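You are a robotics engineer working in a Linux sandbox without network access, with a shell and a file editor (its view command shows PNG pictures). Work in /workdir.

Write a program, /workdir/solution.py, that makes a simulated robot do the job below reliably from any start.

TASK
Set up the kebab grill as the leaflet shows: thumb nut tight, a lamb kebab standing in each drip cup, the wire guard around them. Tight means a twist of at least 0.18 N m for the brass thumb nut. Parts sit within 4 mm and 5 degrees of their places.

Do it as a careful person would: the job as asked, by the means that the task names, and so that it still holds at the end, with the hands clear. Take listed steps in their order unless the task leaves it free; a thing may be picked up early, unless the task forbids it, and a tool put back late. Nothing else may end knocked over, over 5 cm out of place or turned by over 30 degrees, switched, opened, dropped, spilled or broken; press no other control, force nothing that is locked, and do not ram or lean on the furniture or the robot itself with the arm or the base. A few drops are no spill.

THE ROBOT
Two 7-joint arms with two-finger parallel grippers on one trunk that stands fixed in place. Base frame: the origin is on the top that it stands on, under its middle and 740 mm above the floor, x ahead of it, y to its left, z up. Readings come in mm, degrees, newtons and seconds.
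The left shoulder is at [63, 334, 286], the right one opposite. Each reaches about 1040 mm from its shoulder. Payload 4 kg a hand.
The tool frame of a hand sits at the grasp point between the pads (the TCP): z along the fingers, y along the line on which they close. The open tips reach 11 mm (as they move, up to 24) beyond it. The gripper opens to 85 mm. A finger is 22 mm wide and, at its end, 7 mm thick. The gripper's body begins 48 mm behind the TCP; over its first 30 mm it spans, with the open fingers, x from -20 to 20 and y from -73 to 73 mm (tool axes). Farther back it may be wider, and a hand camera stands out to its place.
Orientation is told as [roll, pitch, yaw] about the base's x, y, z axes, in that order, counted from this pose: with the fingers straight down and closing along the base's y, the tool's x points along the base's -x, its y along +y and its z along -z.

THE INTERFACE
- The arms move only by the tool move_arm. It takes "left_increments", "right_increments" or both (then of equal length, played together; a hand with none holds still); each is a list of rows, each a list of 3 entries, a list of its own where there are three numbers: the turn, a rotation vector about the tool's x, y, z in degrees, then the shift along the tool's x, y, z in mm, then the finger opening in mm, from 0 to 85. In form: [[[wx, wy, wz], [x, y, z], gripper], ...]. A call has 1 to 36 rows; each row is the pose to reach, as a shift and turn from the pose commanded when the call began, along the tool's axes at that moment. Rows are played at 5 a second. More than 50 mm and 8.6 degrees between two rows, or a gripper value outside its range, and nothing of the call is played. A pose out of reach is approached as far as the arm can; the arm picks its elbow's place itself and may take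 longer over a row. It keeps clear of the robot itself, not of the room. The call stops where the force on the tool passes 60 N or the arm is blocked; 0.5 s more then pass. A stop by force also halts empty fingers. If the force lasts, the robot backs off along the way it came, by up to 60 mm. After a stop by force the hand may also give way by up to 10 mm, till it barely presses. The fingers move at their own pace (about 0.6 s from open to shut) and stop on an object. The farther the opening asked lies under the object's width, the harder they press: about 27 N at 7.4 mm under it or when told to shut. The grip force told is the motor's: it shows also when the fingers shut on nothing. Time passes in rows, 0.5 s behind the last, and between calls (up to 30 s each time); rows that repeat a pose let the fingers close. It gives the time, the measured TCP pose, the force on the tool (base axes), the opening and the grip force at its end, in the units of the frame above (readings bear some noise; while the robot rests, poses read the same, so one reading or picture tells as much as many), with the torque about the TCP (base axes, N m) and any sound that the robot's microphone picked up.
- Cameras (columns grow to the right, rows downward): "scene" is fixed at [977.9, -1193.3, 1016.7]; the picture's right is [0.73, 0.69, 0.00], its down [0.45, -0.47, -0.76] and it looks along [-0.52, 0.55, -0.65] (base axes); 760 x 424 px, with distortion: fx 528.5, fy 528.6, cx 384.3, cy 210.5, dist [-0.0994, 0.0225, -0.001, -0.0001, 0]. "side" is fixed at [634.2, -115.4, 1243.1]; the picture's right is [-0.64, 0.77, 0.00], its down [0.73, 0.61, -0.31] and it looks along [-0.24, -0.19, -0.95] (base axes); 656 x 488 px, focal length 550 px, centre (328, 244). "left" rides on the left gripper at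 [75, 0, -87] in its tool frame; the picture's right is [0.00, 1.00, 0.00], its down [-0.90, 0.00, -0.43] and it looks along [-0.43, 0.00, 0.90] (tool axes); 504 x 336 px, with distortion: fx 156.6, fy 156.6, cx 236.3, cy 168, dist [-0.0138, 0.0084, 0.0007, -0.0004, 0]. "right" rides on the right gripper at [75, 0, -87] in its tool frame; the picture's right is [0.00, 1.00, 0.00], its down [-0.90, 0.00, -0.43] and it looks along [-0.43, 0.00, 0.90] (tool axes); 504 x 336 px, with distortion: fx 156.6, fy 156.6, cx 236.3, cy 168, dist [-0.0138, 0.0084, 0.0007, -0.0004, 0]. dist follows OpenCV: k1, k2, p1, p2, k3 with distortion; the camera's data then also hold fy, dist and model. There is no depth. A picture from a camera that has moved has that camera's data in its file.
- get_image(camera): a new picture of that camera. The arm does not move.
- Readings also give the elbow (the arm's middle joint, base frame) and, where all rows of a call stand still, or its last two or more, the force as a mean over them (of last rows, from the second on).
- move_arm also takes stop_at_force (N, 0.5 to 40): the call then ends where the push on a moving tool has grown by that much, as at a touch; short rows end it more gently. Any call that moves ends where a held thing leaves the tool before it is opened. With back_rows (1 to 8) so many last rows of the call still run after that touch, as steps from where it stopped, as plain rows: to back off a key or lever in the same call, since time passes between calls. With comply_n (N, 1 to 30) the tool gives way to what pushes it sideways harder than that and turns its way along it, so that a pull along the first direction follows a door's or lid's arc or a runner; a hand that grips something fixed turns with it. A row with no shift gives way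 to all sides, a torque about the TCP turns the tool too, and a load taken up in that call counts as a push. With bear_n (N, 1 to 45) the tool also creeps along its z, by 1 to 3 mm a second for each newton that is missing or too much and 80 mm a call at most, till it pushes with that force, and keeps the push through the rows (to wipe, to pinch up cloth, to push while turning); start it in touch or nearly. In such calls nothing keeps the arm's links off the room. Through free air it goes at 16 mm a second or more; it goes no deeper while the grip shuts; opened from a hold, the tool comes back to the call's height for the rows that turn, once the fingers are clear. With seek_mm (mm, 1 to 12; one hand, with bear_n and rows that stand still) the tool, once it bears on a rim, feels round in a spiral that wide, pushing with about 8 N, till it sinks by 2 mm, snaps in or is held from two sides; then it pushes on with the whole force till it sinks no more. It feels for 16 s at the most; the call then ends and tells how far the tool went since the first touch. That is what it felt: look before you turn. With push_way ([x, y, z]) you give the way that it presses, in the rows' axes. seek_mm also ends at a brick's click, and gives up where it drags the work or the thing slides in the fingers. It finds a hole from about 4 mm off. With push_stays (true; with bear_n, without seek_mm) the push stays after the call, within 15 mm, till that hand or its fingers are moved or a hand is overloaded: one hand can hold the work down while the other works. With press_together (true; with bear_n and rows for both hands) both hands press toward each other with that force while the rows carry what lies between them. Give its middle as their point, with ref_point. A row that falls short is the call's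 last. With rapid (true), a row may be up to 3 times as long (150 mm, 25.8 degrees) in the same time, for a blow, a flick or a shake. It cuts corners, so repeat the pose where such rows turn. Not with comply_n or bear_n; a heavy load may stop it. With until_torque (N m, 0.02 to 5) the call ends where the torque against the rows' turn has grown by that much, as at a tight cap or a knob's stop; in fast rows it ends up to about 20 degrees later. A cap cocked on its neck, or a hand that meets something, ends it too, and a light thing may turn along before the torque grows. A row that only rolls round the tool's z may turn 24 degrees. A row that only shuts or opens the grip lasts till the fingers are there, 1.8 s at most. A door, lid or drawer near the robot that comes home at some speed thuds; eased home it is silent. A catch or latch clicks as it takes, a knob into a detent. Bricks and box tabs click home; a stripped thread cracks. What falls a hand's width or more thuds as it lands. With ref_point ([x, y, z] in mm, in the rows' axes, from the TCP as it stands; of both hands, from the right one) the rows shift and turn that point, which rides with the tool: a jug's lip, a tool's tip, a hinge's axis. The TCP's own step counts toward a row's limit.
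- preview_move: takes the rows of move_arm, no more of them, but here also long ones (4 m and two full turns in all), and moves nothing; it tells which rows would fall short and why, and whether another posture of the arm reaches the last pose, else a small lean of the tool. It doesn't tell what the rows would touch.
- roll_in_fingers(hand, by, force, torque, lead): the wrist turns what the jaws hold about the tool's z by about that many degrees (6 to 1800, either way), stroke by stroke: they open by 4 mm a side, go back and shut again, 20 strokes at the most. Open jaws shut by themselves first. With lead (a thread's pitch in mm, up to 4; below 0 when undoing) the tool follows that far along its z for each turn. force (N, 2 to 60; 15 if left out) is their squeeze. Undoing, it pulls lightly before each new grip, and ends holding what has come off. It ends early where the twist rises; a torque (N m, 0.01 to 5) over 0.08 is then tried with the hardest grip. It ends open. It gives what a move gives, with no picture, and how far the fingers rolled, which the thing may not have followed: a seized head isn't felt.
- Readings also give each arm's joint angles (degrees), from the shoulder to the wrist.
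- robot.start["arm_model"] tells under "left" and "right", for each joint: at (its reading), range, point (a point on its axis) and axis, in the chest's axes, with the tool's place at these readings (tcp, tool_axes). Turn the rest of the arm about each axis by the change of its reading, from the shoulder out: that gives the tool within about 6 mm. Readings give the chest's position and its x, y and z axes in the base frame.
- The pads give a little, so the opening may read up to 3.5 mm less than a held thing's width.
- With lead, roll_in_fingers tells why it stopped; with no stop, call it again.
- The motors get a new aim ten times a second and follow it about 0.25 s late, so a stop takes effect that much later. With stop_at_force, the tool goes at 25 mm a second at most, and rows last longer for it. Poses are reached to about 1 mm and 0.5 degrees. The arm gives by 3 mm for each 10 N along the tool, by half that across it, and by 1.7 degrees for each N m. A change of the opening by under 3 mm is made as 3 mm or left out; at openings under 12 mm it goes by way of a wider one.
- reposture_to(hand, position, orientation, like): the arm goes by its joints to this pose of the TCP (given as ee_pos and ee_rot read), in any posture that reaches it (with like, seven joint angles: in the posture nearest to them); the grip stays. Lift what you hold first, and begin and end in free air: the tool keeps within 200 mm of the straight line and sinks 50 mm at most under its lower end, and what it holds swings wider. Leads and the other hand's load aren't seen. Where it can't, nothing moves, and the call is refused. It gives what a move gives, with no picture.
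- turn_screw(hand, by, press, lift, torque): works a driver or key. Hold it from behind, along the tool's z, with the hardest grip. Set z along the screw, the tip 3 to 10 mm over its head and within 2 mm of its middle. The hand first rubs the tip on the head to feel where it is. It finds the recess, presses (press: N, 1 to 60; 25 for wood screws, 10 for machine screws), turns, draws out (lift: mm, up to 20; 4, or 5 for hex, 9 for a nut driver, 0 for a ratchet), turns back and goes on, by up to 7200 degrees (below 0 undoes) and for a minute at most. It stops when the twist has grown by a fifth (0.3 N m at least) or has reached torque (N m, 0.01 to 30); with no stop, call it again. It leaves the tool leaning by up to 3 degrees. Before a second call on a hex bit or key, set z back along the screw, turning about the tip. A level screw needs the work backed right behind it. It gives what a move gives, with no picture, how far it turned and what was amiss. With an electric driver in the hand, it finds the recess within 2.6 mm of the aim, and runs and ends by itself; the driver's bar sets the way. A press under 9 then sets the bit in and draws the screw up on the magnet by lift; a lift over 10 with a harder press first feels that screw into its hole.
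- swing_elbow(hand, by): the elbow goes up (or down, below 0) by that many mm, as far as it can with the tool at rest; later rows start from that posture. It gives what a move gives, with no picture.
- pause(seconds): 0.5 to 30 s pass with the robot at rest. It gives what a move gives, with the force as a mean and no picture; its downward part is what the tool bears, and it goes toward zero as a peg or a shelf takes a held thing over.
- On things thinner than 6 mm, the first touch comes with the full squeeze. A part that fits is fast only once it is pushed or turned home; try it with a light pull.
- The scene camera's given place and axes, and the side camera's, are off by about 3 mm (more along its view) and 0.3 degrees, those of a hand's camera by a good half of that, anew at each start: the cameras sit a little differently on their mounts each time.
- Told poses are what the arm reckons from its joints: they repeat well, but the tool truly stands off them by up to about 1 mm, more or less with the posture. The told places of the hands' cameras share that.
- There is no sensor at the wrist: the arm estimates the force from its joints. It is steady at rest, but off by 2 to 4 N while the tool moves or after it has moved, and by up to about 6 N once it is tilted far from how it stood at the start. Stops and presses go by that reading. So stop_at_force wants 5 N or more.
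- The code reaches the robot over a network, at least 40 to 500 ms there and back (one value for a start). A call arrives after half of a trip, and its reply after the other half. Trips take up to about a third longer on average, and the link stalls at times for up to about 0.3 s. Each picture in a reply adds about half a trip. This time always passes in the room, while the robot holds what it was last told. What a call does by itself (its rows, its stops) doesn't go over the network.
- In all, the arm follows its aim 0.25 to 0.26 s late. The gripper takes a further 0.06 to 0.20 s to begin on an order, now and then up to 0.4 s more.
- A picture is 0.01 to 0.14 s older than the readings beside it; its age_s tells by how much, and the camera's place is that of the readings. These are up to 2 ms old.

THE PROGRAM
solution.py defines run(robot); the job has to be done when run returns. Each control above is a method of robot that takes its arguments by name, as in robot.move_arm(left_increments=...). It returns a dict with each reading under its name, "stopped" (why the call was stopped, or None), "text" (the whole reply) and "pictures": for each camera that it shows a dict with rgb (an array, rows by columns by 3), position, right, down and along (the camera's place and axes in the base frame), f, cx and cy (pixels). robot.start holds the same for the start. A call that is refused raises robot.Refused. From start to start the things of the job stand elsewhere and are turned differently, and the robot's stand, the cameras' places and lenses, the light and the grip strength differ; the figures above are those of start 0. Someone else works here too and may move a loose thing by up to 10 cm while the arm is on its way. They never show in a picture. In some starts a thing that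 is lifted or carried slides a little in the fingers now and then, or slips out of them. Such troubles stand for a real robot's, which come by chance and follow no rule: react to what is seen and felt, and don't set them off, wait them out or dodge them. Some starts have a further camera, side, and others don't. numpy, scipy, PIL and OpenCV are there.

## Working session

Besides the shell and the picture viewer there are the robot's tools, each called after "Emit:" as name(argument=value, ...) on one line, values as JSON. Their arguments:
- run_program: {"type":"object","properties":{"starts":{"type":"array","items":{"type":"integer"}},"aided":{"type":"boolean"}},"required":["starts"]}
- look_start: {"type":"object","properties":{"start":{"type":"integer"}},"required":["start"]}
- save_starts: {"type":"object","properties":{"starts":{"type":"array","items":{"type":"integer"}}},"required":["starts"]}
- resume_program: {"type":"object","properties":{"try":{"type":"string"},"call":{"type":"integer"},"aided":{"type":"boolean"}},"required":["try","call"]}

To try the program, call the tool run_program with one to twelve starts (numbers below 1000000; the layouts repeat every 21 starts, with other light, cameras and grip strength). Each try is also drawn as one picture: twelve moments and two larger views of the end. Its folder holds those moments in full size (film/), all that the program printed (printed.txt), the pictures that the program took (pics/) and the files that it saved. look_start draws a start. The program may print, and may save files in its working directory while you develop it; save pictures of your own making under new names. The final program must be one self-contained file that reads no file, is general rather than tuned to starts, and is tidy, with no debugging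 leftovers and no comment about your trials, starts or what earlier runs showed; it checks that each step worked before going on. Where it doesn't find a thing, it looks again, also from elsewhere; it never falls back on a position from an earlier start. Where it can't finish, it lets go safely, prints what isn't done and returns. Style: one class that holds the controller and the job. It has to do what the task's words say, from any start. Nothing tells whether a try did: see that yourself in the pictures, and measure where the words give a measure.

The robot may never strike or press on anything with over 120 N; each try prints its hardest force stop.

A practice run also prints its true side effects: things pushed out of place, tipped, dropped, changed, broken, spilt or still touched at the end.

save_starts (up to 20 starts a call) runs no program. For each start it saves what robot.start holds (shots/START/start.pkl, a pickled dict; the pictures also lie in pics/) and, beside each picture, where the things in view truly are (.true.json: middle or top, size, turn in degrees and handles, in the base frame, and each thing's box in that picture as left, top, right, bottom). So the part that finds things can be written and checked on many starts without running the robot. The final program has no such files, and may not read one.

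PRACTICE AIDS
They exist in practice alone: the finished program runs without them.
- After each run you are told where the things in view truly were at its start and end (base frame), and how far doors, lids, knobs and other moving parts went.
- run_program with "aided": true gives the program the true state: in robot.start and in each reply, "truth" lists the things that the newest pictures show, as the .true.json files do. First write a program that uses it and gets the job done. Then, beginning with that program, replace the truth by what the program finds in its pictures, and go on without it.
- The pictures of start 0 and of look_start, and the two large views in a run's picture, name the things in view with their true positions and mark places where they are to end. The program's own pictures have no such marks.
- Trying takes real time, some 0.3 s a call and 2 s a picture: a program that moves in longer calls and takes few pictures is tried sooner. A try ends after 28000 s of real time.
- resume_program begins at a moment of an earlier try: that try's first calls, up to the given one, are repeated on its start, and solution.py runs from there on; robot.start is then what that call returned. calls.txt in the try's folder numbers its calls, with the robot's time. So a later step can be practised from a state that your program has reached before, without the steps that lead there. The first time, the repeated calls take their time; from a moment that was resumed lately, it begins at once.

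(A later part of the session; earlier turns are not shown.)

```bash
cd /workdir; ls; ls dev dev/src tmp | head -100; wc -l dev/src/*.py; cat dev/build.py; cat dev/trace.py
```

```text
dev
log.txt
pics
runs
shots
solution.py
start0
tmp
dev:
__pycache__
aid.py
build.py
grill.py
lib0.py
src
src_032
src_034pre
src_035pre
src_036
src_036pre
src_037pre
src_039
trace.py

dev/src:
0_head.py
1_motion.py
2_plan.py
3_vision.py
4_find.py
5_parts.py
5_zfallen.py
6_scene.py
7_job.py

tmp:
a.png
b.png
b.py
b1.py
b2.py
b3.py
c.png
cases.py
data.py
e1.py
e10.py
e2.py
e3.py
e4.py
e40.py
e41.py
e5.py
e6.py
e7.py
e8.py
e9.py
ed.py
exp.py
fits.pkl
fk.pkl
g1.py
g2.py
g3.py
g4.py
g5.py
g6.py
g7.py
g8.py
g9.py
geo.py
held.pkl
held2.pkl
k1.py
k2.py
k3.py
k4.py
k5.py
k6.py
k7.py
m1.py
m10.py
m2.py
m3.py
m4.py
m5.py
m6.py
m7.py
m8.py
m9.py
mk.py
model.pkl
model2.pkl
model3.pkl
mont.py
mounts.pkl
n1.py
n2.py
n3.py
n4.py
n5.py
n6.py
n7.py
n8.py
n9.py
o1.txt
o2.txt
plan_new.txt
   111 dev/src/0_head.py
   380 dev/src/1_motion.py
   261 dev/src/2_plan.py
   115 dev/src/3_vision.py
   112 dev/src/4_find.py
   281 dev/src/5_parts.py
   127 dev/src/5_zfallen.py
   207 dev/src/6_scene.py
   435 dev/src/7_job.py
  2029 total
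import glob,sys
s=''.join(open(f).read() for f in sorted(glob.glob('/workdir/dev/src/*.py')))
open('/workdir/dev/grill.py','w').write(s)
open('/workdir/solution.py','w').write(s+('' if 'final' in sys.argv else open('/workdir/dev/trace.py').read()))


# ======== development tracing ========
def _trace():
    import pickle, time, sys
    np.set_printoptions(precision=1, suppress=True, linewidth=220)
    K = KebabGrill
    count, last = [0], [None]
    LOG = open("log.txt", "w")

    def say(s, *a):
        print(file=LOG, flush=True, *[f"[{s.now['time']:.0f}|{time.process_time():.0f}]", *a])

    def pp(p):
        return f"{p.kind}{p.pose[:3, 3]}/{np.degrees(np.arccos(np.clip(p.pose[2, 2], -1, 1))):.0f}"

    def wrap(name, after):
        old = getattr(K, name)

        def new(s, *a, **k):
            pre = {id(x): (x.pose.copy(), getattr(x, 'hold', np.eye(4)).copy()) for x in a if isinstance(x, Item) and hasattr(x, 'kind')}
            try:
                r = old(s, *a, **k)
            except Exception as e:
                if not hasattr(e, 'told'):
                    say(s, '!!', name, 'raised', repr(e)[:300])
                    e.told = 1
                    if not isinstance(e, RuntimeError):
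                        import traceback
                        say(s, traceback.format_exc())
                raise
            after(s, r, pre, *a, **k)
            return r
        setattr(K, name, new)

    def snap(s, camera):
        r = s.robot.get_image(camera=camera)
        s.now = {**s.now, **r}
        count[0] += 1
        f, names = sys._getframe(1), []
        while f:
            if f.f_code.co_name not in ('new', '<listcomp>', 'look'):
                names.append(f.f_code.co_name)
                kind = f.f_locals.get('kind')
                if f.f_code.co_name == 'bring':
                    names = names[:1] + [str(kind)]
                    break
            f = f.f_back
        else:
            names = names[:1]
        state = {k: v for k, v in s.__dict__.items() if k not in ('robot', 'now')}
        now = {k: v for k, v in s.now.items() if k not in ('pictures', 'arm_model')}
        pickle.dump(dict(now, pictures=r['pictures'], truth=r.get('truth'), state=state), open(f"{count[0]:03d}_{'_'.join(names)}.pkl", 'wb'))
        v = s.view_of(r['pictures'][camera], camera)
        v.n = count[0]
        last[0] = v
        return v
    K.snap = snap

    def scores(s, p, views):
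        return np.array([100 * s.shows([v], p.kind, p.pose) for v in views]).round()

    def held(s, h):
        L = s.now
        return f"op {L[h + '_opening']} F {L[h + '_force']} stop {(L['stopped'] or '')[:90]}"

    def slab(f):
        return None if f is None else (f[:2, 3].round().tolist(), round(float(KebabGrill.bearing(f[:3, 0]))))

    wrap('find_grill', lambda s, r, pre, *a: say(s, 'grill', s.grill, round(s.front, 1)))
    wrap('calibrate', lambda s, r, pre, h, v: say(s, 'cal', h, len(v), s.mount[h][:3, 3], s.grill, round(s.front, 1)))
    wrap('fit_anyhow', lambda s, r, pre, v, k, p, keep: say(s, 'anyhow', count[0], len(v), pp(s.part(k, *r)), 'mid', s.middle(s.part(k, *r)), '%.2f' % r[1]))
    wrap('choose', lambda s, r, pre, k: say(s, '== choose', pp(r.part), f'seat {r.goal.seat}' if r.goal.final else 'RELAY ' + pp(s.part(k, r.put @ np.linalg.inv(r.grip.local), 0)), r.hand,
                                         f'score {r.score:.1f} lean {np.degrees(np.arccos(min(1, -r.pick[2, 2]))):.0f}>{np.degrees(np.arccos(min(1, -r.put[2, 2]))):.0f}', 'ODD w%.0f' % r.grip.width if r.grip.odd else ''))
    wrap('examine', lambda s, r, pre, p, v: say(s, 'examine', [x.n for x in v], pp(p), 'moved', p.pose[:3, 3] - pre[id(p)][0][:3, 3], scores(s, p, v)))
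    wrap('take', lambda s, r, pre, pl: say(s, 'take', 'ok' if r else '!! REPLAN', held(s, pl.hand)))
    wrap('find_hole', lambda s, r, pre, v, n: say(s, 'hole', count[0], r - n))
    wrap('refit_hold', lambda s, r, pre, p, v: say(s, 'hold', v.n, 'foot moved', p.hold[:3, 3] - pre[id(p)][1][:3, 3], 'turned', s.swing(pre[id(p)][1][:3, 2], p.hold[:3, 2]), round(100 * s.match(v, p.kind, (v.tool @ p.hold)[None], .7)[0]),
                                                     'score %.0f' % p.score * (p.kind == 'kebab'), '!! WEAK' * bool(p.kind == 'kebab' and p.score < 14)))
    wrap('track', lambda s, r, pre, v: say(s, 'track', v and v[0].n, s.grill, '%.1f went %.1f' % (s.front, r), '!! MOVED' * bool(r > 5)))
    wrap('lower', lambda s, r, pre, h, g, z, st: (r or z < 0) and say(s, 'lower', 'height %.1f' % s.height(h, g), held(s, h)[:60], '' if s.height(h, g) < PLACES[s.load[h].kind].slack else '!! HIGH'))
    wrap('feel_in', lambda s, r, pre, h: say(s, 'seek', [l for l in s.now['text'].split('\n') if 'first touch' in l], held(s, h)))
    wrap('seated', lambda s, r, pre, p: say(s, 'seated', count[0], pp(p), p.pose[:3, 3] - s.goal(p.kind, p.seat).pose[:3, 3], scores(s, p, [last[0]]), '' if r else '!! NOT SEATED'))
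    wrap('tighten', lambda s, r, pre, h, p: say(s, 'tight', r, s.now[h + '_ee_pos'], s.now[h + '_joint angles']))
    wrap('follow', lambda s, r, pre, h, g: r or say(s, '!! no way', h, s.aim[h][:3, 3], g[:3, 3]))
    wrap('still_there', lambda s, r, pre, p, v: r or say(s, '-- gone', pp(p), scores(s, p, v)))
    wrap('survey', lambda s, r, pre: say(s, 'parts', slab(s.board), slab(s.rack), ' '.join(f'{pp(p)}:{p.score:.2f}' for p in s.parts)))
    wrap('search', lambda s, r, pre, p: say(s, '-- search', p, count[0], 'fallen', [pp(p) for p in s.parts if p.fallen and not p.placed], 'missing', [k for k in PLACES if s.missing(k)]))
    for name in ('unload', 'set_down'):
        wrap(name, lambda s, r, pre, *a, name=name: say(s, '--', name, count[0], s.doubt and pp(s.doubt)))
    wrap('fit_lean', lambda s, r, pre, v, u: say(s, 'lean %.1f score %.1f' % (np.degrees(np.arccos(r[0][2, 2])), r[1]), '!! WEAK' * bool(r[1] < 6)))
    wrap('bring', lambda *a: None)
    wrap('work', lambda *a: None)
    wrap('wander', lambda s, r, pre, *a: say(s, 'wander', None if r is None else len(r)))
    play0, run0 = K.play, K.run

    class Cap(BaseException):
        pass

    def play(s, *a, **k):
        if s.now['time'] > CAP:
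            raise Cap()
        return play0(s, *a, **k)

    def run(s):
        try:
            run0(s)
        except Cap:
            print('TIME CAP')
    K.play, K.run = play, run
    wrap('run', lambda s, r, pre: say(s, 'END', ' '.join(f'{k}:{s.wanted(k)}' for k in PLACES)))


CAP = 2600
_trace()
```

```bash
cd /workdir; cat dev/src/0_head.py dev/src/1_motion.py
```

```text
"""Set up the kebab grill as its leaflet shows.

Lengths are in mm and angles in degrees. Poses are 4x4 frames in the robot's base frame. A part's
frame has its origin in the middle of its foot and z along its axis.
"""
import contextlib
import itertools
from types import SimpleNamespace as Item

import cv2
import numpy as np
from scipy import ndimage, optimize
from scipy.spatial.transform import Rotation

HANDS = ('left', 'right')
UP = np.array([0., 0., 1.])

# The robot.
UPPER_ARM, FOREARM, WRIST = 420.8, 314.4, 309.4
PAD_HALF, FINGER_LINK = 11., 57.15
CAMERA = np.array([75., 0., -87.])
HAND_BOXES = [((62, 98), (-24, 24), (-118, -83)), ((38, 62), (-15, 15), (-120, -105)),
              ((-56, -31), (-22, 22), (-125, -82)), ((55, 85), (-45, 45), (-190, -145))]
HAND_DRUMS = [(38, -100), (38, -120), (46, -142), (46, -175), (46, -210), (46, -250), (50, -300)]
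EFFORT = np.array([7., 1., 1., 5., 5., 3.])
STAND = [(0., 0., 50., -1., 130.), (-60., 0., 40., -1., 130.), (-105., 0., 40., -1., 1500.)]

# The grill.
BASE_RADIUS, PLATE_RADIUS, PLATE_Z, STUD_Z, GUARD_RADIUS = 107., 94., 48., 204., 97.5
SEATS, SEAT_CIRCLE, SEAT_RADIUS, SEAT_Z = 7, 68., 18., 54.
BOARD_HALF, BOARD_Z = np.array([124., 148.]), 10.
RACK_HALF, RACK_Z, HOLE_Z = np.array([110., 46.]), 35., 10.
HOLES = np.array([(30. * index, 26. * (-1) ** index, 0.) for index in range(-3, 4)])
NUT_Z, NUT_TORQUE = 196., .35
CUBES = np.array([46., 75., 104., 133.])
# The cubes and slices of a kebab from the tip up: middle, half sizes, tilts and twist, and how red and how yellow each is.
PIECES = np.array([(-.7, -.7, 48.2, 11., 10.1, 11., 2.1, -2.8, .3, 1., 0.), (-.2, .2, 62.5, 11.9, 11., 2.8, -3.2, -1.5, 38.9, -.7, .5),
                   (.5, .3, 74.6, 10.5, 9.7, 10., -2.7, .3, 72.7, 1., 0.), (-.1, -.2, 88.7, 10.7, 11.6, 2.3, 4.3, -1., 22.4, 0., 0.),
                   (.3, .5, 103.5, 9.5, 10.4, 10.5, -2., 1., 57.9, 1., 0.), (-.1, -.1, 116.9, 11.5, 10.5, 2.4, 5.1, -2.9, 6.7, .1, 1.),
                   (-.1, .8, 130.7, 10.2, 9.3, 9.7, -2.8, -1.4, 42.2, 1., 0.)])

# Each kind of part as a stack of cylinders (radius, from, to).
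SHAPES = {
    'ring': [(26., 0., 10.), (17., 10., 17.)],
    'tube': [(23., 0., 130.)],
    'cap': [(17.5, 0., 6.), (25., 6., 14.)],
    'nut': [(7.5, 0., 5.), (14.7, 5., 16.)],
    'cup': [(15., 0., 8.), (23.3, 8., 20.), (6.5, 20., 34.)],
    'kebab': [(2.25, 0., 36.), (13.5, 36., 141.), (6.3, 141., 180.)],
    'guard': [(100., 0., 148.)],
}
# What shows of each in a picture: rims (radius, height, weight; a weight under 0 marks a lower rim,
# of which the near half shows), a dark hole (height, radius in it, radius on its wall, weight) and
# straight sides (radius, from, to, weight).
MARKS = {
    'ring': Item(rims=[(26.2, 10., .4), (26.2, 0., -.1), (8.8, 17.3, .25), (17., 17.3, .1)], hole=(17., 6., 13., .2),
                 sides=None),
    'tube': Item(rims=[(23., 130., .35), (18.3, 130., .2), (23., 0., -.15)], hole=None, sides=(23., 5., 125., .5)),
    'cap': Item(rims=[(25.2, 13.5, .55), (25.2, 6., -.1), (3., 14., .15)], hole=(14., 1., 7., .25), sides=None),
    'nut': Item(rims=[(14.5, 16., .55), (14.5, 4., -.1), (3., 16., .15)], hole=(16., 1., 7., .25), sides=None),
    'cup': Item(rims=[(23.7, 20.5, .6), (4., 33.7, .3)], hole=(33.7, 2., 5.7, .15), sides=None),
    'kebab': Item(rims=[(6., 180., .4)], hole=None, sides=(6.2, 146., 177., .6)),
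    'guard': Item(rims=[(99., 148., .3), (96., 148., .25), (96., 132., .15), (97.5, 75., .25), (97.5, 12., .25)], hole=None,
                  sides=None),
}
# How each is gripped: height of the pads' lowest corner over the foot, length of the contact above
# it, finger gap before the grip, width in the grip, opening asked (what may break is pressed less),
# and the tool's leans, the preferred one first.
GRIPS = {
    'ring': Item(low=2.5, length=8., gap=68., width=50., shut=43., tilts=(40, 44, -54, -58)),
    'tube': Item(low=98., length=30., gap=68., width=46., shut=38., tilts=(0, 15, -15, 30, -30)),
    'cap': Item(low=3.5, length=14., gap=68., width=50., shut=0., tilts=(0, 15, -15, 30, -30)),
    'nut': Item(low=4.5, length=12., gap=50., width=29., shut=0., tilts=(0, 15, -15, 30, -30)),
    'cup': Item(low=22., length=12., gap=32., width=13., shut=0., tilts=(22, 15, 30, 38, 46, 54, -30, -38)),
    'kebab': Item(low=148., length=32., gap=34., width=12.5, shut=7., tilts=(15, 0, 25)),
    'guard': Item(low=132.6, length=15., gap=30., width=4.5, shut=0., tilts=(0, 18, -18, 33, -33)),
}
# Where the pads may hold a part that lies awkwardly (from, to, width), and the tilts at which it may
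# be set down on the way, the better ones first: let go at one of the first group, it falls upright.
ZONES = {'ring': [(0., 10., 50.)], 'tube': [(70., 125., 46.)], 'cap': [(6., 14., 50.)], 'nut': [(5., 16., 29.)],
         'cup': [(21., 34., 13.), (8., 20., 46.), (0., 8., 30.)], 'guard': [],
         'kebab': [(148., 180., 12.5), *((cube - 9, cube + 9, 27.) for cube in CUBES)]}
RESTS = {'ring': [(0, 25, 45, 60), (66,), (85,), (180,)], 'cap': [(0, 25, 45, 60, 70), (78,), (180,)],
         'nut': [(0, 25, 45, 58), (66, 90), (180,)], 'cup': [(0, 20, 35), (60, 80), (138,)],
         'tube': [(0,), (90,)], 'kebab': [(90,)], 'guard': [(0,)]}
# Where each goes: the height of its foot, and how far over that it is aimed, first can catch, and
# may seem to stand when it is home.
PLACES = {
    'ring': Item(z=48., drop=175., entry=130., slack=3.),
    'tube': Item(z=58., drop=168., entry=7., slack=4.),
    'cap': Item(z=182., drop=45., entry=22., slack=3.),
    'nut': Item(z=201., drop=30., entry=3., slack=3.),
    'cup': Item(z=48., drop=40., entry=6., slack=3.),
    'kebab': Item(z=58., drop=45., entry=24., slack=6.),
    'guard': Item(z=40., drop=222., entry=8., slack=7.5),
}


class KebabGrill:
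    """The controller of the two arms and the job that they do."""

    def __init__(self, robot):
        self.robot, self.now = robot, robot.start
        self.shoulder = {hand: self.now['chest position'] + np.array([60., side, 0.])
                         for hand, side in zip(HANDS, (330., -330.))}
        self.aim = {hand: self.pose(hand) for hand in HANDS}
        self.gap, self.opening = dict.fromkeys(HANDS, 85.), dict.fromkeys(HANDS, 85.)
        self.load, self.mount, self.busy, self.doubt = dict.fromkeys(HANDS), {}, None, None
        self.grill, self.front, self.area, self.board, self.rack = None, 0., None, None, None
        self.parts, self.cups, self.unknown, self.misses, self.tried, self.balked = [], {}, [], [], [], []

    # ---------------------------------------------------------------- frames

    @staticmethod
    def frame(position=(0., 0., 0.), axes=np.eye(3)):
        position, axes = np.asarray(position, float), np.asarray(axes, float)
        out = np.zeros(np.broadcast_shapes(position.shape[:-1], axes.shape[:-2]) + (4, 4))
        out[..., :3, :3], out[..., :3, 3], out[..., 3, 3] = axes, position, 1.
        return out

    @staticmethod
    def shifted(pose, by):
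        by = np.asarray(by, float)
        out = pose + np.zeros(by.shape[:-1] + (4, 4))
        out[..., :3, 3] += by
        return out

    @staticmethod
    def turn(vector):
        vector = np.asarray(vector, float)
        matrices = Rotation.from_rotvec(vector.reshape(-1, 3), degrees=True).as_matrix()
        return matrices.reshape(vector.shape[:-1] + (3, 3))

    @classmethod
    def spin(cls, angle):
        return cls.turn(np.multiply.outer(angle, UP))

    @staticmethod
    def swing(start, end):
        """The shortest turn from one direction to another, as a rotation vector."""
        normal = np.cross(start, end)
        size = np.linalg.norm(normal, axis=-1, keepdims=True)
        angle = np.degrees(np.arctan2(size, np.sum(start * end, -1, keepdims=True)))
        return np.where(size > 1e-9, normal / np.maximum(size, 1e-9), [1., 0., 0.]) * angle

    @staticmethod
    def flat(angle):
        angle = np.radians(angle)
        return np.stack([np.cos(angle), np.sin(angle), np.zeros_like(angle)], -1)

    @staticmethod
    def bearing(vector):
        return np.degrees(np.arctan2(vector[..., 1], vector[..., 0]))

    @staticmethod
    def wrap(angle, period=360.):
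        return (angle + period / 2) % period - period / 2

    @staticmethod
    def apply(pose, points):
        return points @ np.swapaxes(pose[..., :3, :3], -1, -2) + pose[..., None, :3, 3]

    @classmethod
    def facing(cls, heading, tilt=0.):
        """Tool axes with the camera toward `heading`; the wrist leans that way by `tilt`."""
        lean = cls.turn(np.multiply.outer(tilt, [0., -1., 0.]))
        return cls.spin(heading) @ np.diag([1., -1., -1.]) @ lean

    @classmethod
    def line(cls, start, end, step=45., turn=8.):
        """Poses on the straight way to `end`, without `start`."""
        shift = end[:3, 3] - start[:3, 3]
        vector = Rotation.from_matrix(start[:3, :3].T @ end[:3, :3]).as_rotvec(degrees=True)
        count = int(np.ceil(max(np.linalg.norm(shift) / step, np.linalg.norm(vector) / turn, 1.)))
        share = np.arange(1, count + 1)[:, None] / count
        return cls.frame(start[:3, 3] + share * shift, start[:3, :3] @ cls.turn(share * vector))

    # ---------------------------------------------------------------- the arms

    def pose(self, hand):
        axes = Rotation.from_euler('xyz', self.now[hand + '_ee_rot'], degrees=True).as_matrix()
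        return self.frame(self.now[hand + '_ee_pos'], axes @ np.diag([-1., 1., -1.]))

    def posture(self, hand, poses):
        """The elbow-up posture of tool poses, with `slack`, its least distance to a joint limit."""
        x, z = poses[..., :3, 0], poses[..., :3, 2]
        wrist = poses[..., :3, 3] - WRIST * z - self.shoulder[hand]
        span, radius = np.linalg.norm(wrist, axis=-1), np.hypot(wrist[..., 0], wrist[..., 1])
        azimuth = self.bearing(wrist)
        out = self.flat(azimuth)
        cosine = (span ** 2 + UPPER_ARM ** 2 - FOREARM ** 2) / (2 * span * UPPER_ARM)
        rise = np.arctan2(wrist[..., 2], radius) + np.arccos(np.clip(cosine, -1, 1))
        elbow = UPPER_ARM * (np.cos(rise)[..., None] * out + np.sin(rise)[..., None] * UP)
        fore = (wrist - elbow) / np.linalg.norm(wrist - elbow, axis=-1, keepdims=True)
        normal, side = np.cross(fore, z), np.cross(UP, out)
        across = np.cross(z, normal)

        def angle(start, end, about):
            return np.degrees(np.arctan2(np.sum(np.cross(start, end) * about, -1), np.sum(start * end, -1)))

        bend = np.degrees(np.arccos(np.clip(np.sum(fore * z, -1), -1, 1)))
        twist, roll = angle(side, normal, fore), angle(across, x, z)
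        slack = np.min([(span - 250) / 3, (724 - span) / 2, (radius - 110) / 3, bend - 14, 113 - bend,
                        115 - abs(twist), (150 - abs(roll)) / 2, (135 - abs(azimuth)) / 2], axis=0)
        mirror = np.sign(self.shoulder[hand][1])
        fold = np.degrees(rise - np.arctan2(fore[..., 2], np.sum(fore * out, -1)))
        joints = [-mirror * azimuth, 90 - np.degrees(rise), 0., fold, mirror * twist, bend, mirror * roll]
        return Item(slack=slack, roll=roll, joints=joints,
                    elbow=elbow + self.shoulder[hand], wrist=wrist + self.shoulder[hand])

    @staticmethod
    def tip_reach(opening):
        """How far the finger tips stand beyond the TCP."""
        return np.sqrt(FINGER_LINK ** 2 - (opening / 2 - 6.) ** 2) - 33.2

    @classmethod
    def finger_boxes(cls, opening):
        """The fingers and their knuckles as boxes (x, y and z ranges) in the tool frame."""
        tip, half, wide = cls.tip_reach(opening), opening / 2, 61 + 12 * np.sqrt(opening / 85)
        finger = np.array([[(-11, 11), (half, half + 6.5), (tip - 7, tip)],
                           [(-11, 11), (half, half + 13.5), (tip - 42, tip - 7)],
                           [(-14, 14), (half + 3, half + 31), (tip - 62, tip - 46)]])
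        return [*finger, *(finger * [[1], [-1], [1]]), np.array([(-20, 20), (-wide, wide), (-90, -48)])]

    @staticmethod
    def box_points(box, step):
        grid = np.stack(np.meshgrid(*[np.linspace(a, b, int(np.ceil(abs(b - a) / step)) + 1) for a, b in box],
                                    indexing='ij'), -1)
        inner = np.zeros(grid.shape[:3], bool)
        inner[1:-1, 1:-1, 1:-1] = True
        return grid[~inner]

    @classmethod
    def hand_points(cls, *openings):
        """Points on the outside of the gripper, its camera and the wrist, in the tool frame."""
        boxes = [box for opening in openings for box in cls.finger_boxes(opening)[:-1]]
        boxes += [cls.finger_boxes(max(openings))[-1], *HAND_BOXES]
        drums = [radius * cls.flat(np.arange(0, 360, 22.5)) + z * UP for radius, z in HAND_DRUMS]
        return np.vstack([cls.box_points(box, 15.) for box in boxes] + drums)

    @classmethod
    def part_points(cls, kind):
        """Points on the outside of a part, in its own frame."""
        rings = []
        for radius, low, high in SHAPES[kind]:
            around = radius * cls.flat(np.linspace(0, 360, int(max(4, radius / 3)) + 2, endpoint=False))
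            rings += [around + z * UP for z in np.linspace(low, high, int((high - low) / 40) + 2)]
        return np.vstack(rings)

    def body_points(self, hand):
        """The hand as it is now, with what it holds."""
        points, load = self.hand_points(self.gap[hand]), self.load[hand]
        if load is None:
            return points
        return np.vstack([points, self.apply(load.hold, self.part_points(load.kind))])

    @staticmethod
    def distance(points, posts):
        """For each group of points, the least distance to upright cylinders (x, y, radius, from, to)."""
        low, high = points.min(axis=(0, 1)), points.max(axis=(0, 1))
        least = np.full(len(points), 60., np.float32)
        x, y, z = np.moveaxis(points.astype(np.float32), -1, 0).copy()
        for px, py, radius, bottom, top in np.asarray(posts, np.float32):
            reach = radius + 60
            if low[0] - reach < px < high[0] + reach and low[1] - reach < py < high[1] + reach and low[2] < top + 60:
                side = np.sqrt((x - px) ** 2 + (y - py) ** 2) - radius
                least = np.minimum(least, np.maximum(side, np.maximum(z - top, bottom - z)).min(axis=1))
        return least

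    def fence(self, points):
        """How far points keep inside the work area; the room behind and beside it is unknown."""
        back, right, left = self.area
        x, y, z = np.moveaxis(points, -1, 0)
        over = np.minimum(60 + .45 * z, 180)
        low = np.minimum(x - back, np.minimum(y - right, left - y)) + over
        high = np.minimum(x - min(back - 180, -150), np.minimum(y - min(right - 180, -450), max(left + 180, 450) - y))
        return np.maximum(low, np.minimum(high, z - 320)).min(axis=-1)

    def clearance(self, hand, poses, points, posts):
        """How far the given tool points and the forearm stay from the posts and the fence, for each pose."""
        arm, (back, right, left) = self.posture(hand, poses), self.area
        fore = arm.wrist[:, None] + np.linspace(0, 1, 5)[:, None] * (arm.elbow - arm.wrist)[:, None]
        thick = np.array(posts) + [0, 0, 48, -48, 48]
        own = np.hypot(*(thick[:, :2] - self.shoulder[hand][:2]).T) < 1
        points, (x, y, _) = self.apply(poses, points), arm.elbow.T
        return np.min([self.distance(points, posts), self.distance(fore, thick[~own]), self.fence(points), self.fence(fore) - 45,
                       x - max(back - 240, -130), y - min(right - 80, -385), max(left + 80, 385) - y], axis=0)

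    def rest_pose(self, hand):
        """Where a hand waits: high, and well to its own side of the grill."""
        side = np.sign(self.shoulder[hand][1])
        aside = (self.grill[1] - self.shoulder[hand][1]) * side + 500 if self.grill is not None else 0.
        azimuth = side * np.clip(np.degrees(np.arcsin(np.clip(aside / 400, -1, 1))), -20, 70)
        return self.frame(self.shoulder[hand] * [1, 1, 0] + 400 * self.flat(azimuth) + 410 * UP, self.facing(azimuth))

    def fixed_posts(self):
        return [(*self.shoulder[hand][:2], 62., -1., 350.) for hand in HANDS] + STAND

    def robot_posts(self, hand, moving=False):
        """The robot's stand and the other arm as posts; the other arm at rest, unless `hand` is moving now."""
        other = HANDS[hand == 'left']
        pose = self.aim[other] if moving else self.rest_pose(other)
        arm = self.posture(other, pose)
        joints = [self.shoulder[other], arm.elbow, arm.wrist, pose[:3, 3] - 60 * pose[:3, 2]]
        posts = self.fixed_posts()
        for start, end, radius in zip(joints, joints[1:], (70., 70., 100.)):
            posts += [(x, y, radius, z - 70, z + 70) for x, y, z in np.linspace(start, end, 5)]
        return posts

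    def polar(self, hand, pose):
        """A tool pose as azimuth, radius and height about the arm's column, two leans and a spin."""
        offset = pose[:3, 3] - self.shoulder[hand]
        azimuth = self.bearing(offset)
        axes = self.spin(-azimuth) @ pose[:3, :3]
        lean = self.swing(-UP, axes[:, 2])
        roll = self.posture(hand, pose).roll
        spin = self.wrap(self.bearing(self.turn(-lean) @ axes[:, 0]) + roll) - roll
        return np.array([azimuth, np.hypot(*offset[:2]), pose[2, 3], lean[0], lean[1], spin])

    def sweep(self, hand, knots):
        """Tool poses, one a row, through knots given as by `polar`."""
        pieces = []
        for start, end in zip(knots, knots[1:]):
            change = end - start
            length = np.linalg.norm([np.radians(change[0]) * max(start[1], end[1]), change[1], change[2]])
            angle = abs(change[0] + change[5]) + np.hypot(*change[3:5]) + abs(change[0]) * np.sin(
                np.radians(max(np.hypot(*start[3:5]), np.hypot(*end[3:5]))))
            count = int(np.ceil(max(length / 44, angle / 8.2) - 1e-3))
            pieces.append(start + np.arange(1, count + 1)[:, None] / max(count, 1) * change)
        way = np.vstack(pieces + [knots[-1]])
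        position = self.shoulder[hand] * [1, 1, 0] + way[:, 1:2] * self.flat(way[:, 0]) + way[:, 2:3] * UP
        lean = self.turn(np.c_[way[:, 3:5], np.zeros(len(way))])
        return self.frame(position, self.spin(way[:, 0]) @ lean @ self.facing(way[:, 5]))

    def ways(self, first, last):
        """A family of ways between two knots, up, over and down; the shortest first."""
        def raised(knot, height, radius=None):
            knot = knot.copy()
            knot[2] = max(knot[2], height)
            if radius:
                knot[1], knot[3:5] = radius, 0.
            return knot

        ways = []
        for height, rise, sink in itertools.product((0., 100., 160., 240., 290., 350., 420., 480.), (1., .5, 0.), (1., .5, 0.)):
            up, down = raised(first, first[2] + rise * (height - first[2])), raised(last, last[2] + sink * (height - last[2]))
            middles = [[], [raised((first + last) / 2, height)]]
            for radius in (380., 500.):
                middles += [[raised((first + last) / 2, height, radius)], [raised(first, height, radius), raised(last, height, radius)]]
            ways += [np.array([first, up, *middle, down, last]) for middle in middles]
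        return sorted({tuple(np.round(way, 1).ravel()): way for way in ways}.values(),
                      key=lambda way: np.linalg.norm(np.diff(way, axis=0) * EFFORT, axis=1).sum())

    def wander(self, first, last, passable):
        """A way between two knots that grows from both ends by random steps till they meet, or None."""
        chance, trees = np.random.default_rng(0), ([[first]], [[last]])
        for side in itertools.islice(itertools.cycle((0, 1)), 300):
            way = trees[side][chance.integers(len(trees[side]))]
            free = np.array([way[-1][0], 430., 330., 0., 0., way[-1][5] / 2])
            knot = way[-1] + chance.uniform(0., .7) * (free - way[-1] + 170 / EFFORT * chance.normal(size=6))
            if passable(np.array([way[-1], knot])):
                trees[side].append(way + [knot])
                other = min(trees[1 - side], key=lambda other: np.linalg.norm((other[-1] - knot) * EFFORT))
                if passable(np.array([knot, other[-1]])):
                    return np.array(way + [knot] + other[::-1])[::1 - 2 * side]
        return None

    def route(self, hand, start, goal, points, posts, middle=None):
        """A short way for the given tool points that keeps within reach and clear of the posts, or None.
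        The `middle` of a load is kept back from the table's front edge if that can be done."""
        first, last, ends = self.polar(hand, start), self.polar(hand, goal), np.array([start, goal])
        slack = min(0., self.posture(hand, ends).slack.min() - 3)
        room = np.minimum(self.clearance(hand, ends, points, posts) - 2, 22.)

        def height(poses):
            body = self.apply(poses, points)
            return (body[..., 2] - self.floor(body, 12.)).min()

        def passable(poses):
            away = np.linalg.norm(poses[:, None, :3, 3] - ends[:, :3, 3], axis=-1)
            needed = np.minimum((room + np.maximum(away - 150, 0) / 5).min(axis=1), 22.)
            return (self.posture(hand, poses).slack.min() >= slack and height(poses) >= lowest
                    and np.all(self.clearance(hand, poses, points, posts) >= needed))

        def kept_back(poses, margin):
            ahead = (np.r_[ends, poses] @ middle)[:, :1]
            return self.shifted(poses, np.minimum(max(*ahead[:2, 0], self.grill[0] + 40) + margin - ahead[2:], 0) * [1, 0, 0])

        lowest, ways = min(height(ends), 30.) - 1, self.ways(first, last)
        sweeps = itertools.chain((kept_back(self.sweep(hand, knots), margin) for margin in (0., 80.) * (middle is not None) for knots in ways),
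                                 (self.sweep(hand, knots) for knots in ways))
        poses = next(filter(passable, sweeps), None)
        if poses is None:
            knots = self.wander(first, last, lambda knots: passable(self.sweep(hand, knots)))
            if knots is None:
                return None
            poses = self.sweep(hand, knots)
        return np.vstack([self.line(before, after, 49., 8.5) for before, after in zip([start, *poses], poses)])

    def play(self, hand, poses, **options):
        """Send tool poses as rows. Returns whether the arm was stopped or fell short."""
        for first in range(0, len(poses), 20):
            rows = poses[first:first + 20]
            steps = np.linalg.inv(self.aim[hand]) @ rows
            turns = Rotation.from_matrix(steps[:, :3, :3]).as_rotvec(degrees=True)
            increments = [[turn.tolist(), step[:3, 3].tolist(), float(self.opening[hand])]
                          for turn, step in zip(turns, steps)]
            self.now = self.robot.move_arm(**{hand + '_increments': increments}, **options)
            reached = self.pose(hand)
            error = np.linalg.inv(rows[-1]) @ reached
            short = np.linalg.norm(error[:3, 3]) > 8 or Rotation.from_matrix(error[:3, :3]).magnitude() > .07
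            if self.now['stopped'] or short:
                self.aim[hand] = reached
                return True
            self.aim[hand] = rows[-1]
        return False

    def move(self, hand, goal, step=45., **options):
        return self.play(hand, self.line(self.aim[hand], goal, step), **options)

    def fingers(self, hand, opening):
        """Open or shut the fingers and return the gap between them."""
        self.opening[hand] = opening
        self.play(hand, np.array([self.aim[hand]] * 3))
        self.gap[hand] = float(np.clip(self.now[hand + '_opening'], 0, 85))
        return self.now[hand + '_opening']

    def settle(self, hand, goal, within=.35, tries=3):
        """Trim the tool's measured pose, or that of its load's foot, toward `goal`."""
        hold = self.load[hand].hold if self.load[hand] else np.eye(4)
        for _ in range(tries):
            error = ((goal - self.pose(hand)) @ hold)[:3, 3]
            if np.hypot(*error[:2]) < within:
                return
            self.move(hand, self.shifted(self.aim[hand], error))

    def raise_elbow(self, hand):
        """The elbow wanders as the arm moves; bring it back on top."""
        top = self.posture(hand, self.aim[hand]).elbow
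        if np.linalg.norm(top - self.now[hand + '_elbow']) > 80:
            self.now = self.robot.swing_elbow(hand=hand, by=float(top[2] - self.now[hand + '_elbow'][2] + 20))

    def unwind(self, hand):
        """Rise, and get into the elbow-up posture that the planning counts on."""
        height = 470. if self.load[hand] else 390.
        self.move(hand, self.shifted(self.aim[hand], max(height - self.aim[hand][2, 3], 0.) * UP))
        if np.abs(np.subtract(self.now[hand + '_joint angles'], self.posture(hand, self.aim[hand]).joints)).max() > 75:
            azimuth, radius = self.polar(hand, self.aim[hand])[:2]
            position = self.shoulder[hand] * [1, 1, 0] + np.clip(radius, 350, 450) * self.flat(azimuth) + (height + 20) * UP
            goal = self.frame(position, self.facing(azimuth))
            self.now = self.robot.reposture_to(
                hand=hand, position=position.tolist(), orientation=[0., 0., float(self.wrap(azimuth + 180))],
                like=[float(angle) for angle in self.posture(hand, goal).joints])
            self.aim[hand] = self.pose(hand)

    def rest(self, hand):
        goal = self.rest_pose(hand)
        return np.linalg.norm(self.aim[hand][:3, 3] - goal[:3, 3]) < 30 or self.follow(hand, goal)

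    def travel(self, hand, goal):
        """Bring the other hand to rest and this one to `goal`. False if there is no clear way."""
        other = HANDS[hand == 'left']
        if not self.rest(other):
            self.rest(hand)
            self.rest(other)
        self.busy = hand
        return self.follow(hand, goal)

    def follow(self, hand, goal):
        load = self.load[hand]
        middle = load and load.hold @ [0., 0., SHAPES[load.kind][-1][2] / 2, 1.]
        for _ in range(2):
            poses = self.route(hand, self.aim[hand], goal, self.body_points(hand), self.posts(hand, moving=True), middle)
            if poses is None:
                return False
            for piece in np.array_split(poses, -(-len(poses) // 16)):
                if self.play(hand, piece):
                    break
                self.raise_elbow(hand)
            else:
                return True
            if self.now['stopped']:
                raise RuntimeError(f"the {hand} hand was stopped on its way ({self.now['stopped']})")
            self.unwind(hand)
        return False

    def rise(self, hand, least):
        """Go straight up by `least`, and on till the hand and its load are clear of what stands about."""
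        poses = self.shifted(self.aim[hand], np.arange(least, 260., 10.)[:, None] * UP)
        room = self.clearance(hand, poses, self.body_points(hand), self.posts(hand, moving=True))
        return self.move(hand, poses[np.argmax(room > min(room.max() - 1, 8.))], 18.)
```

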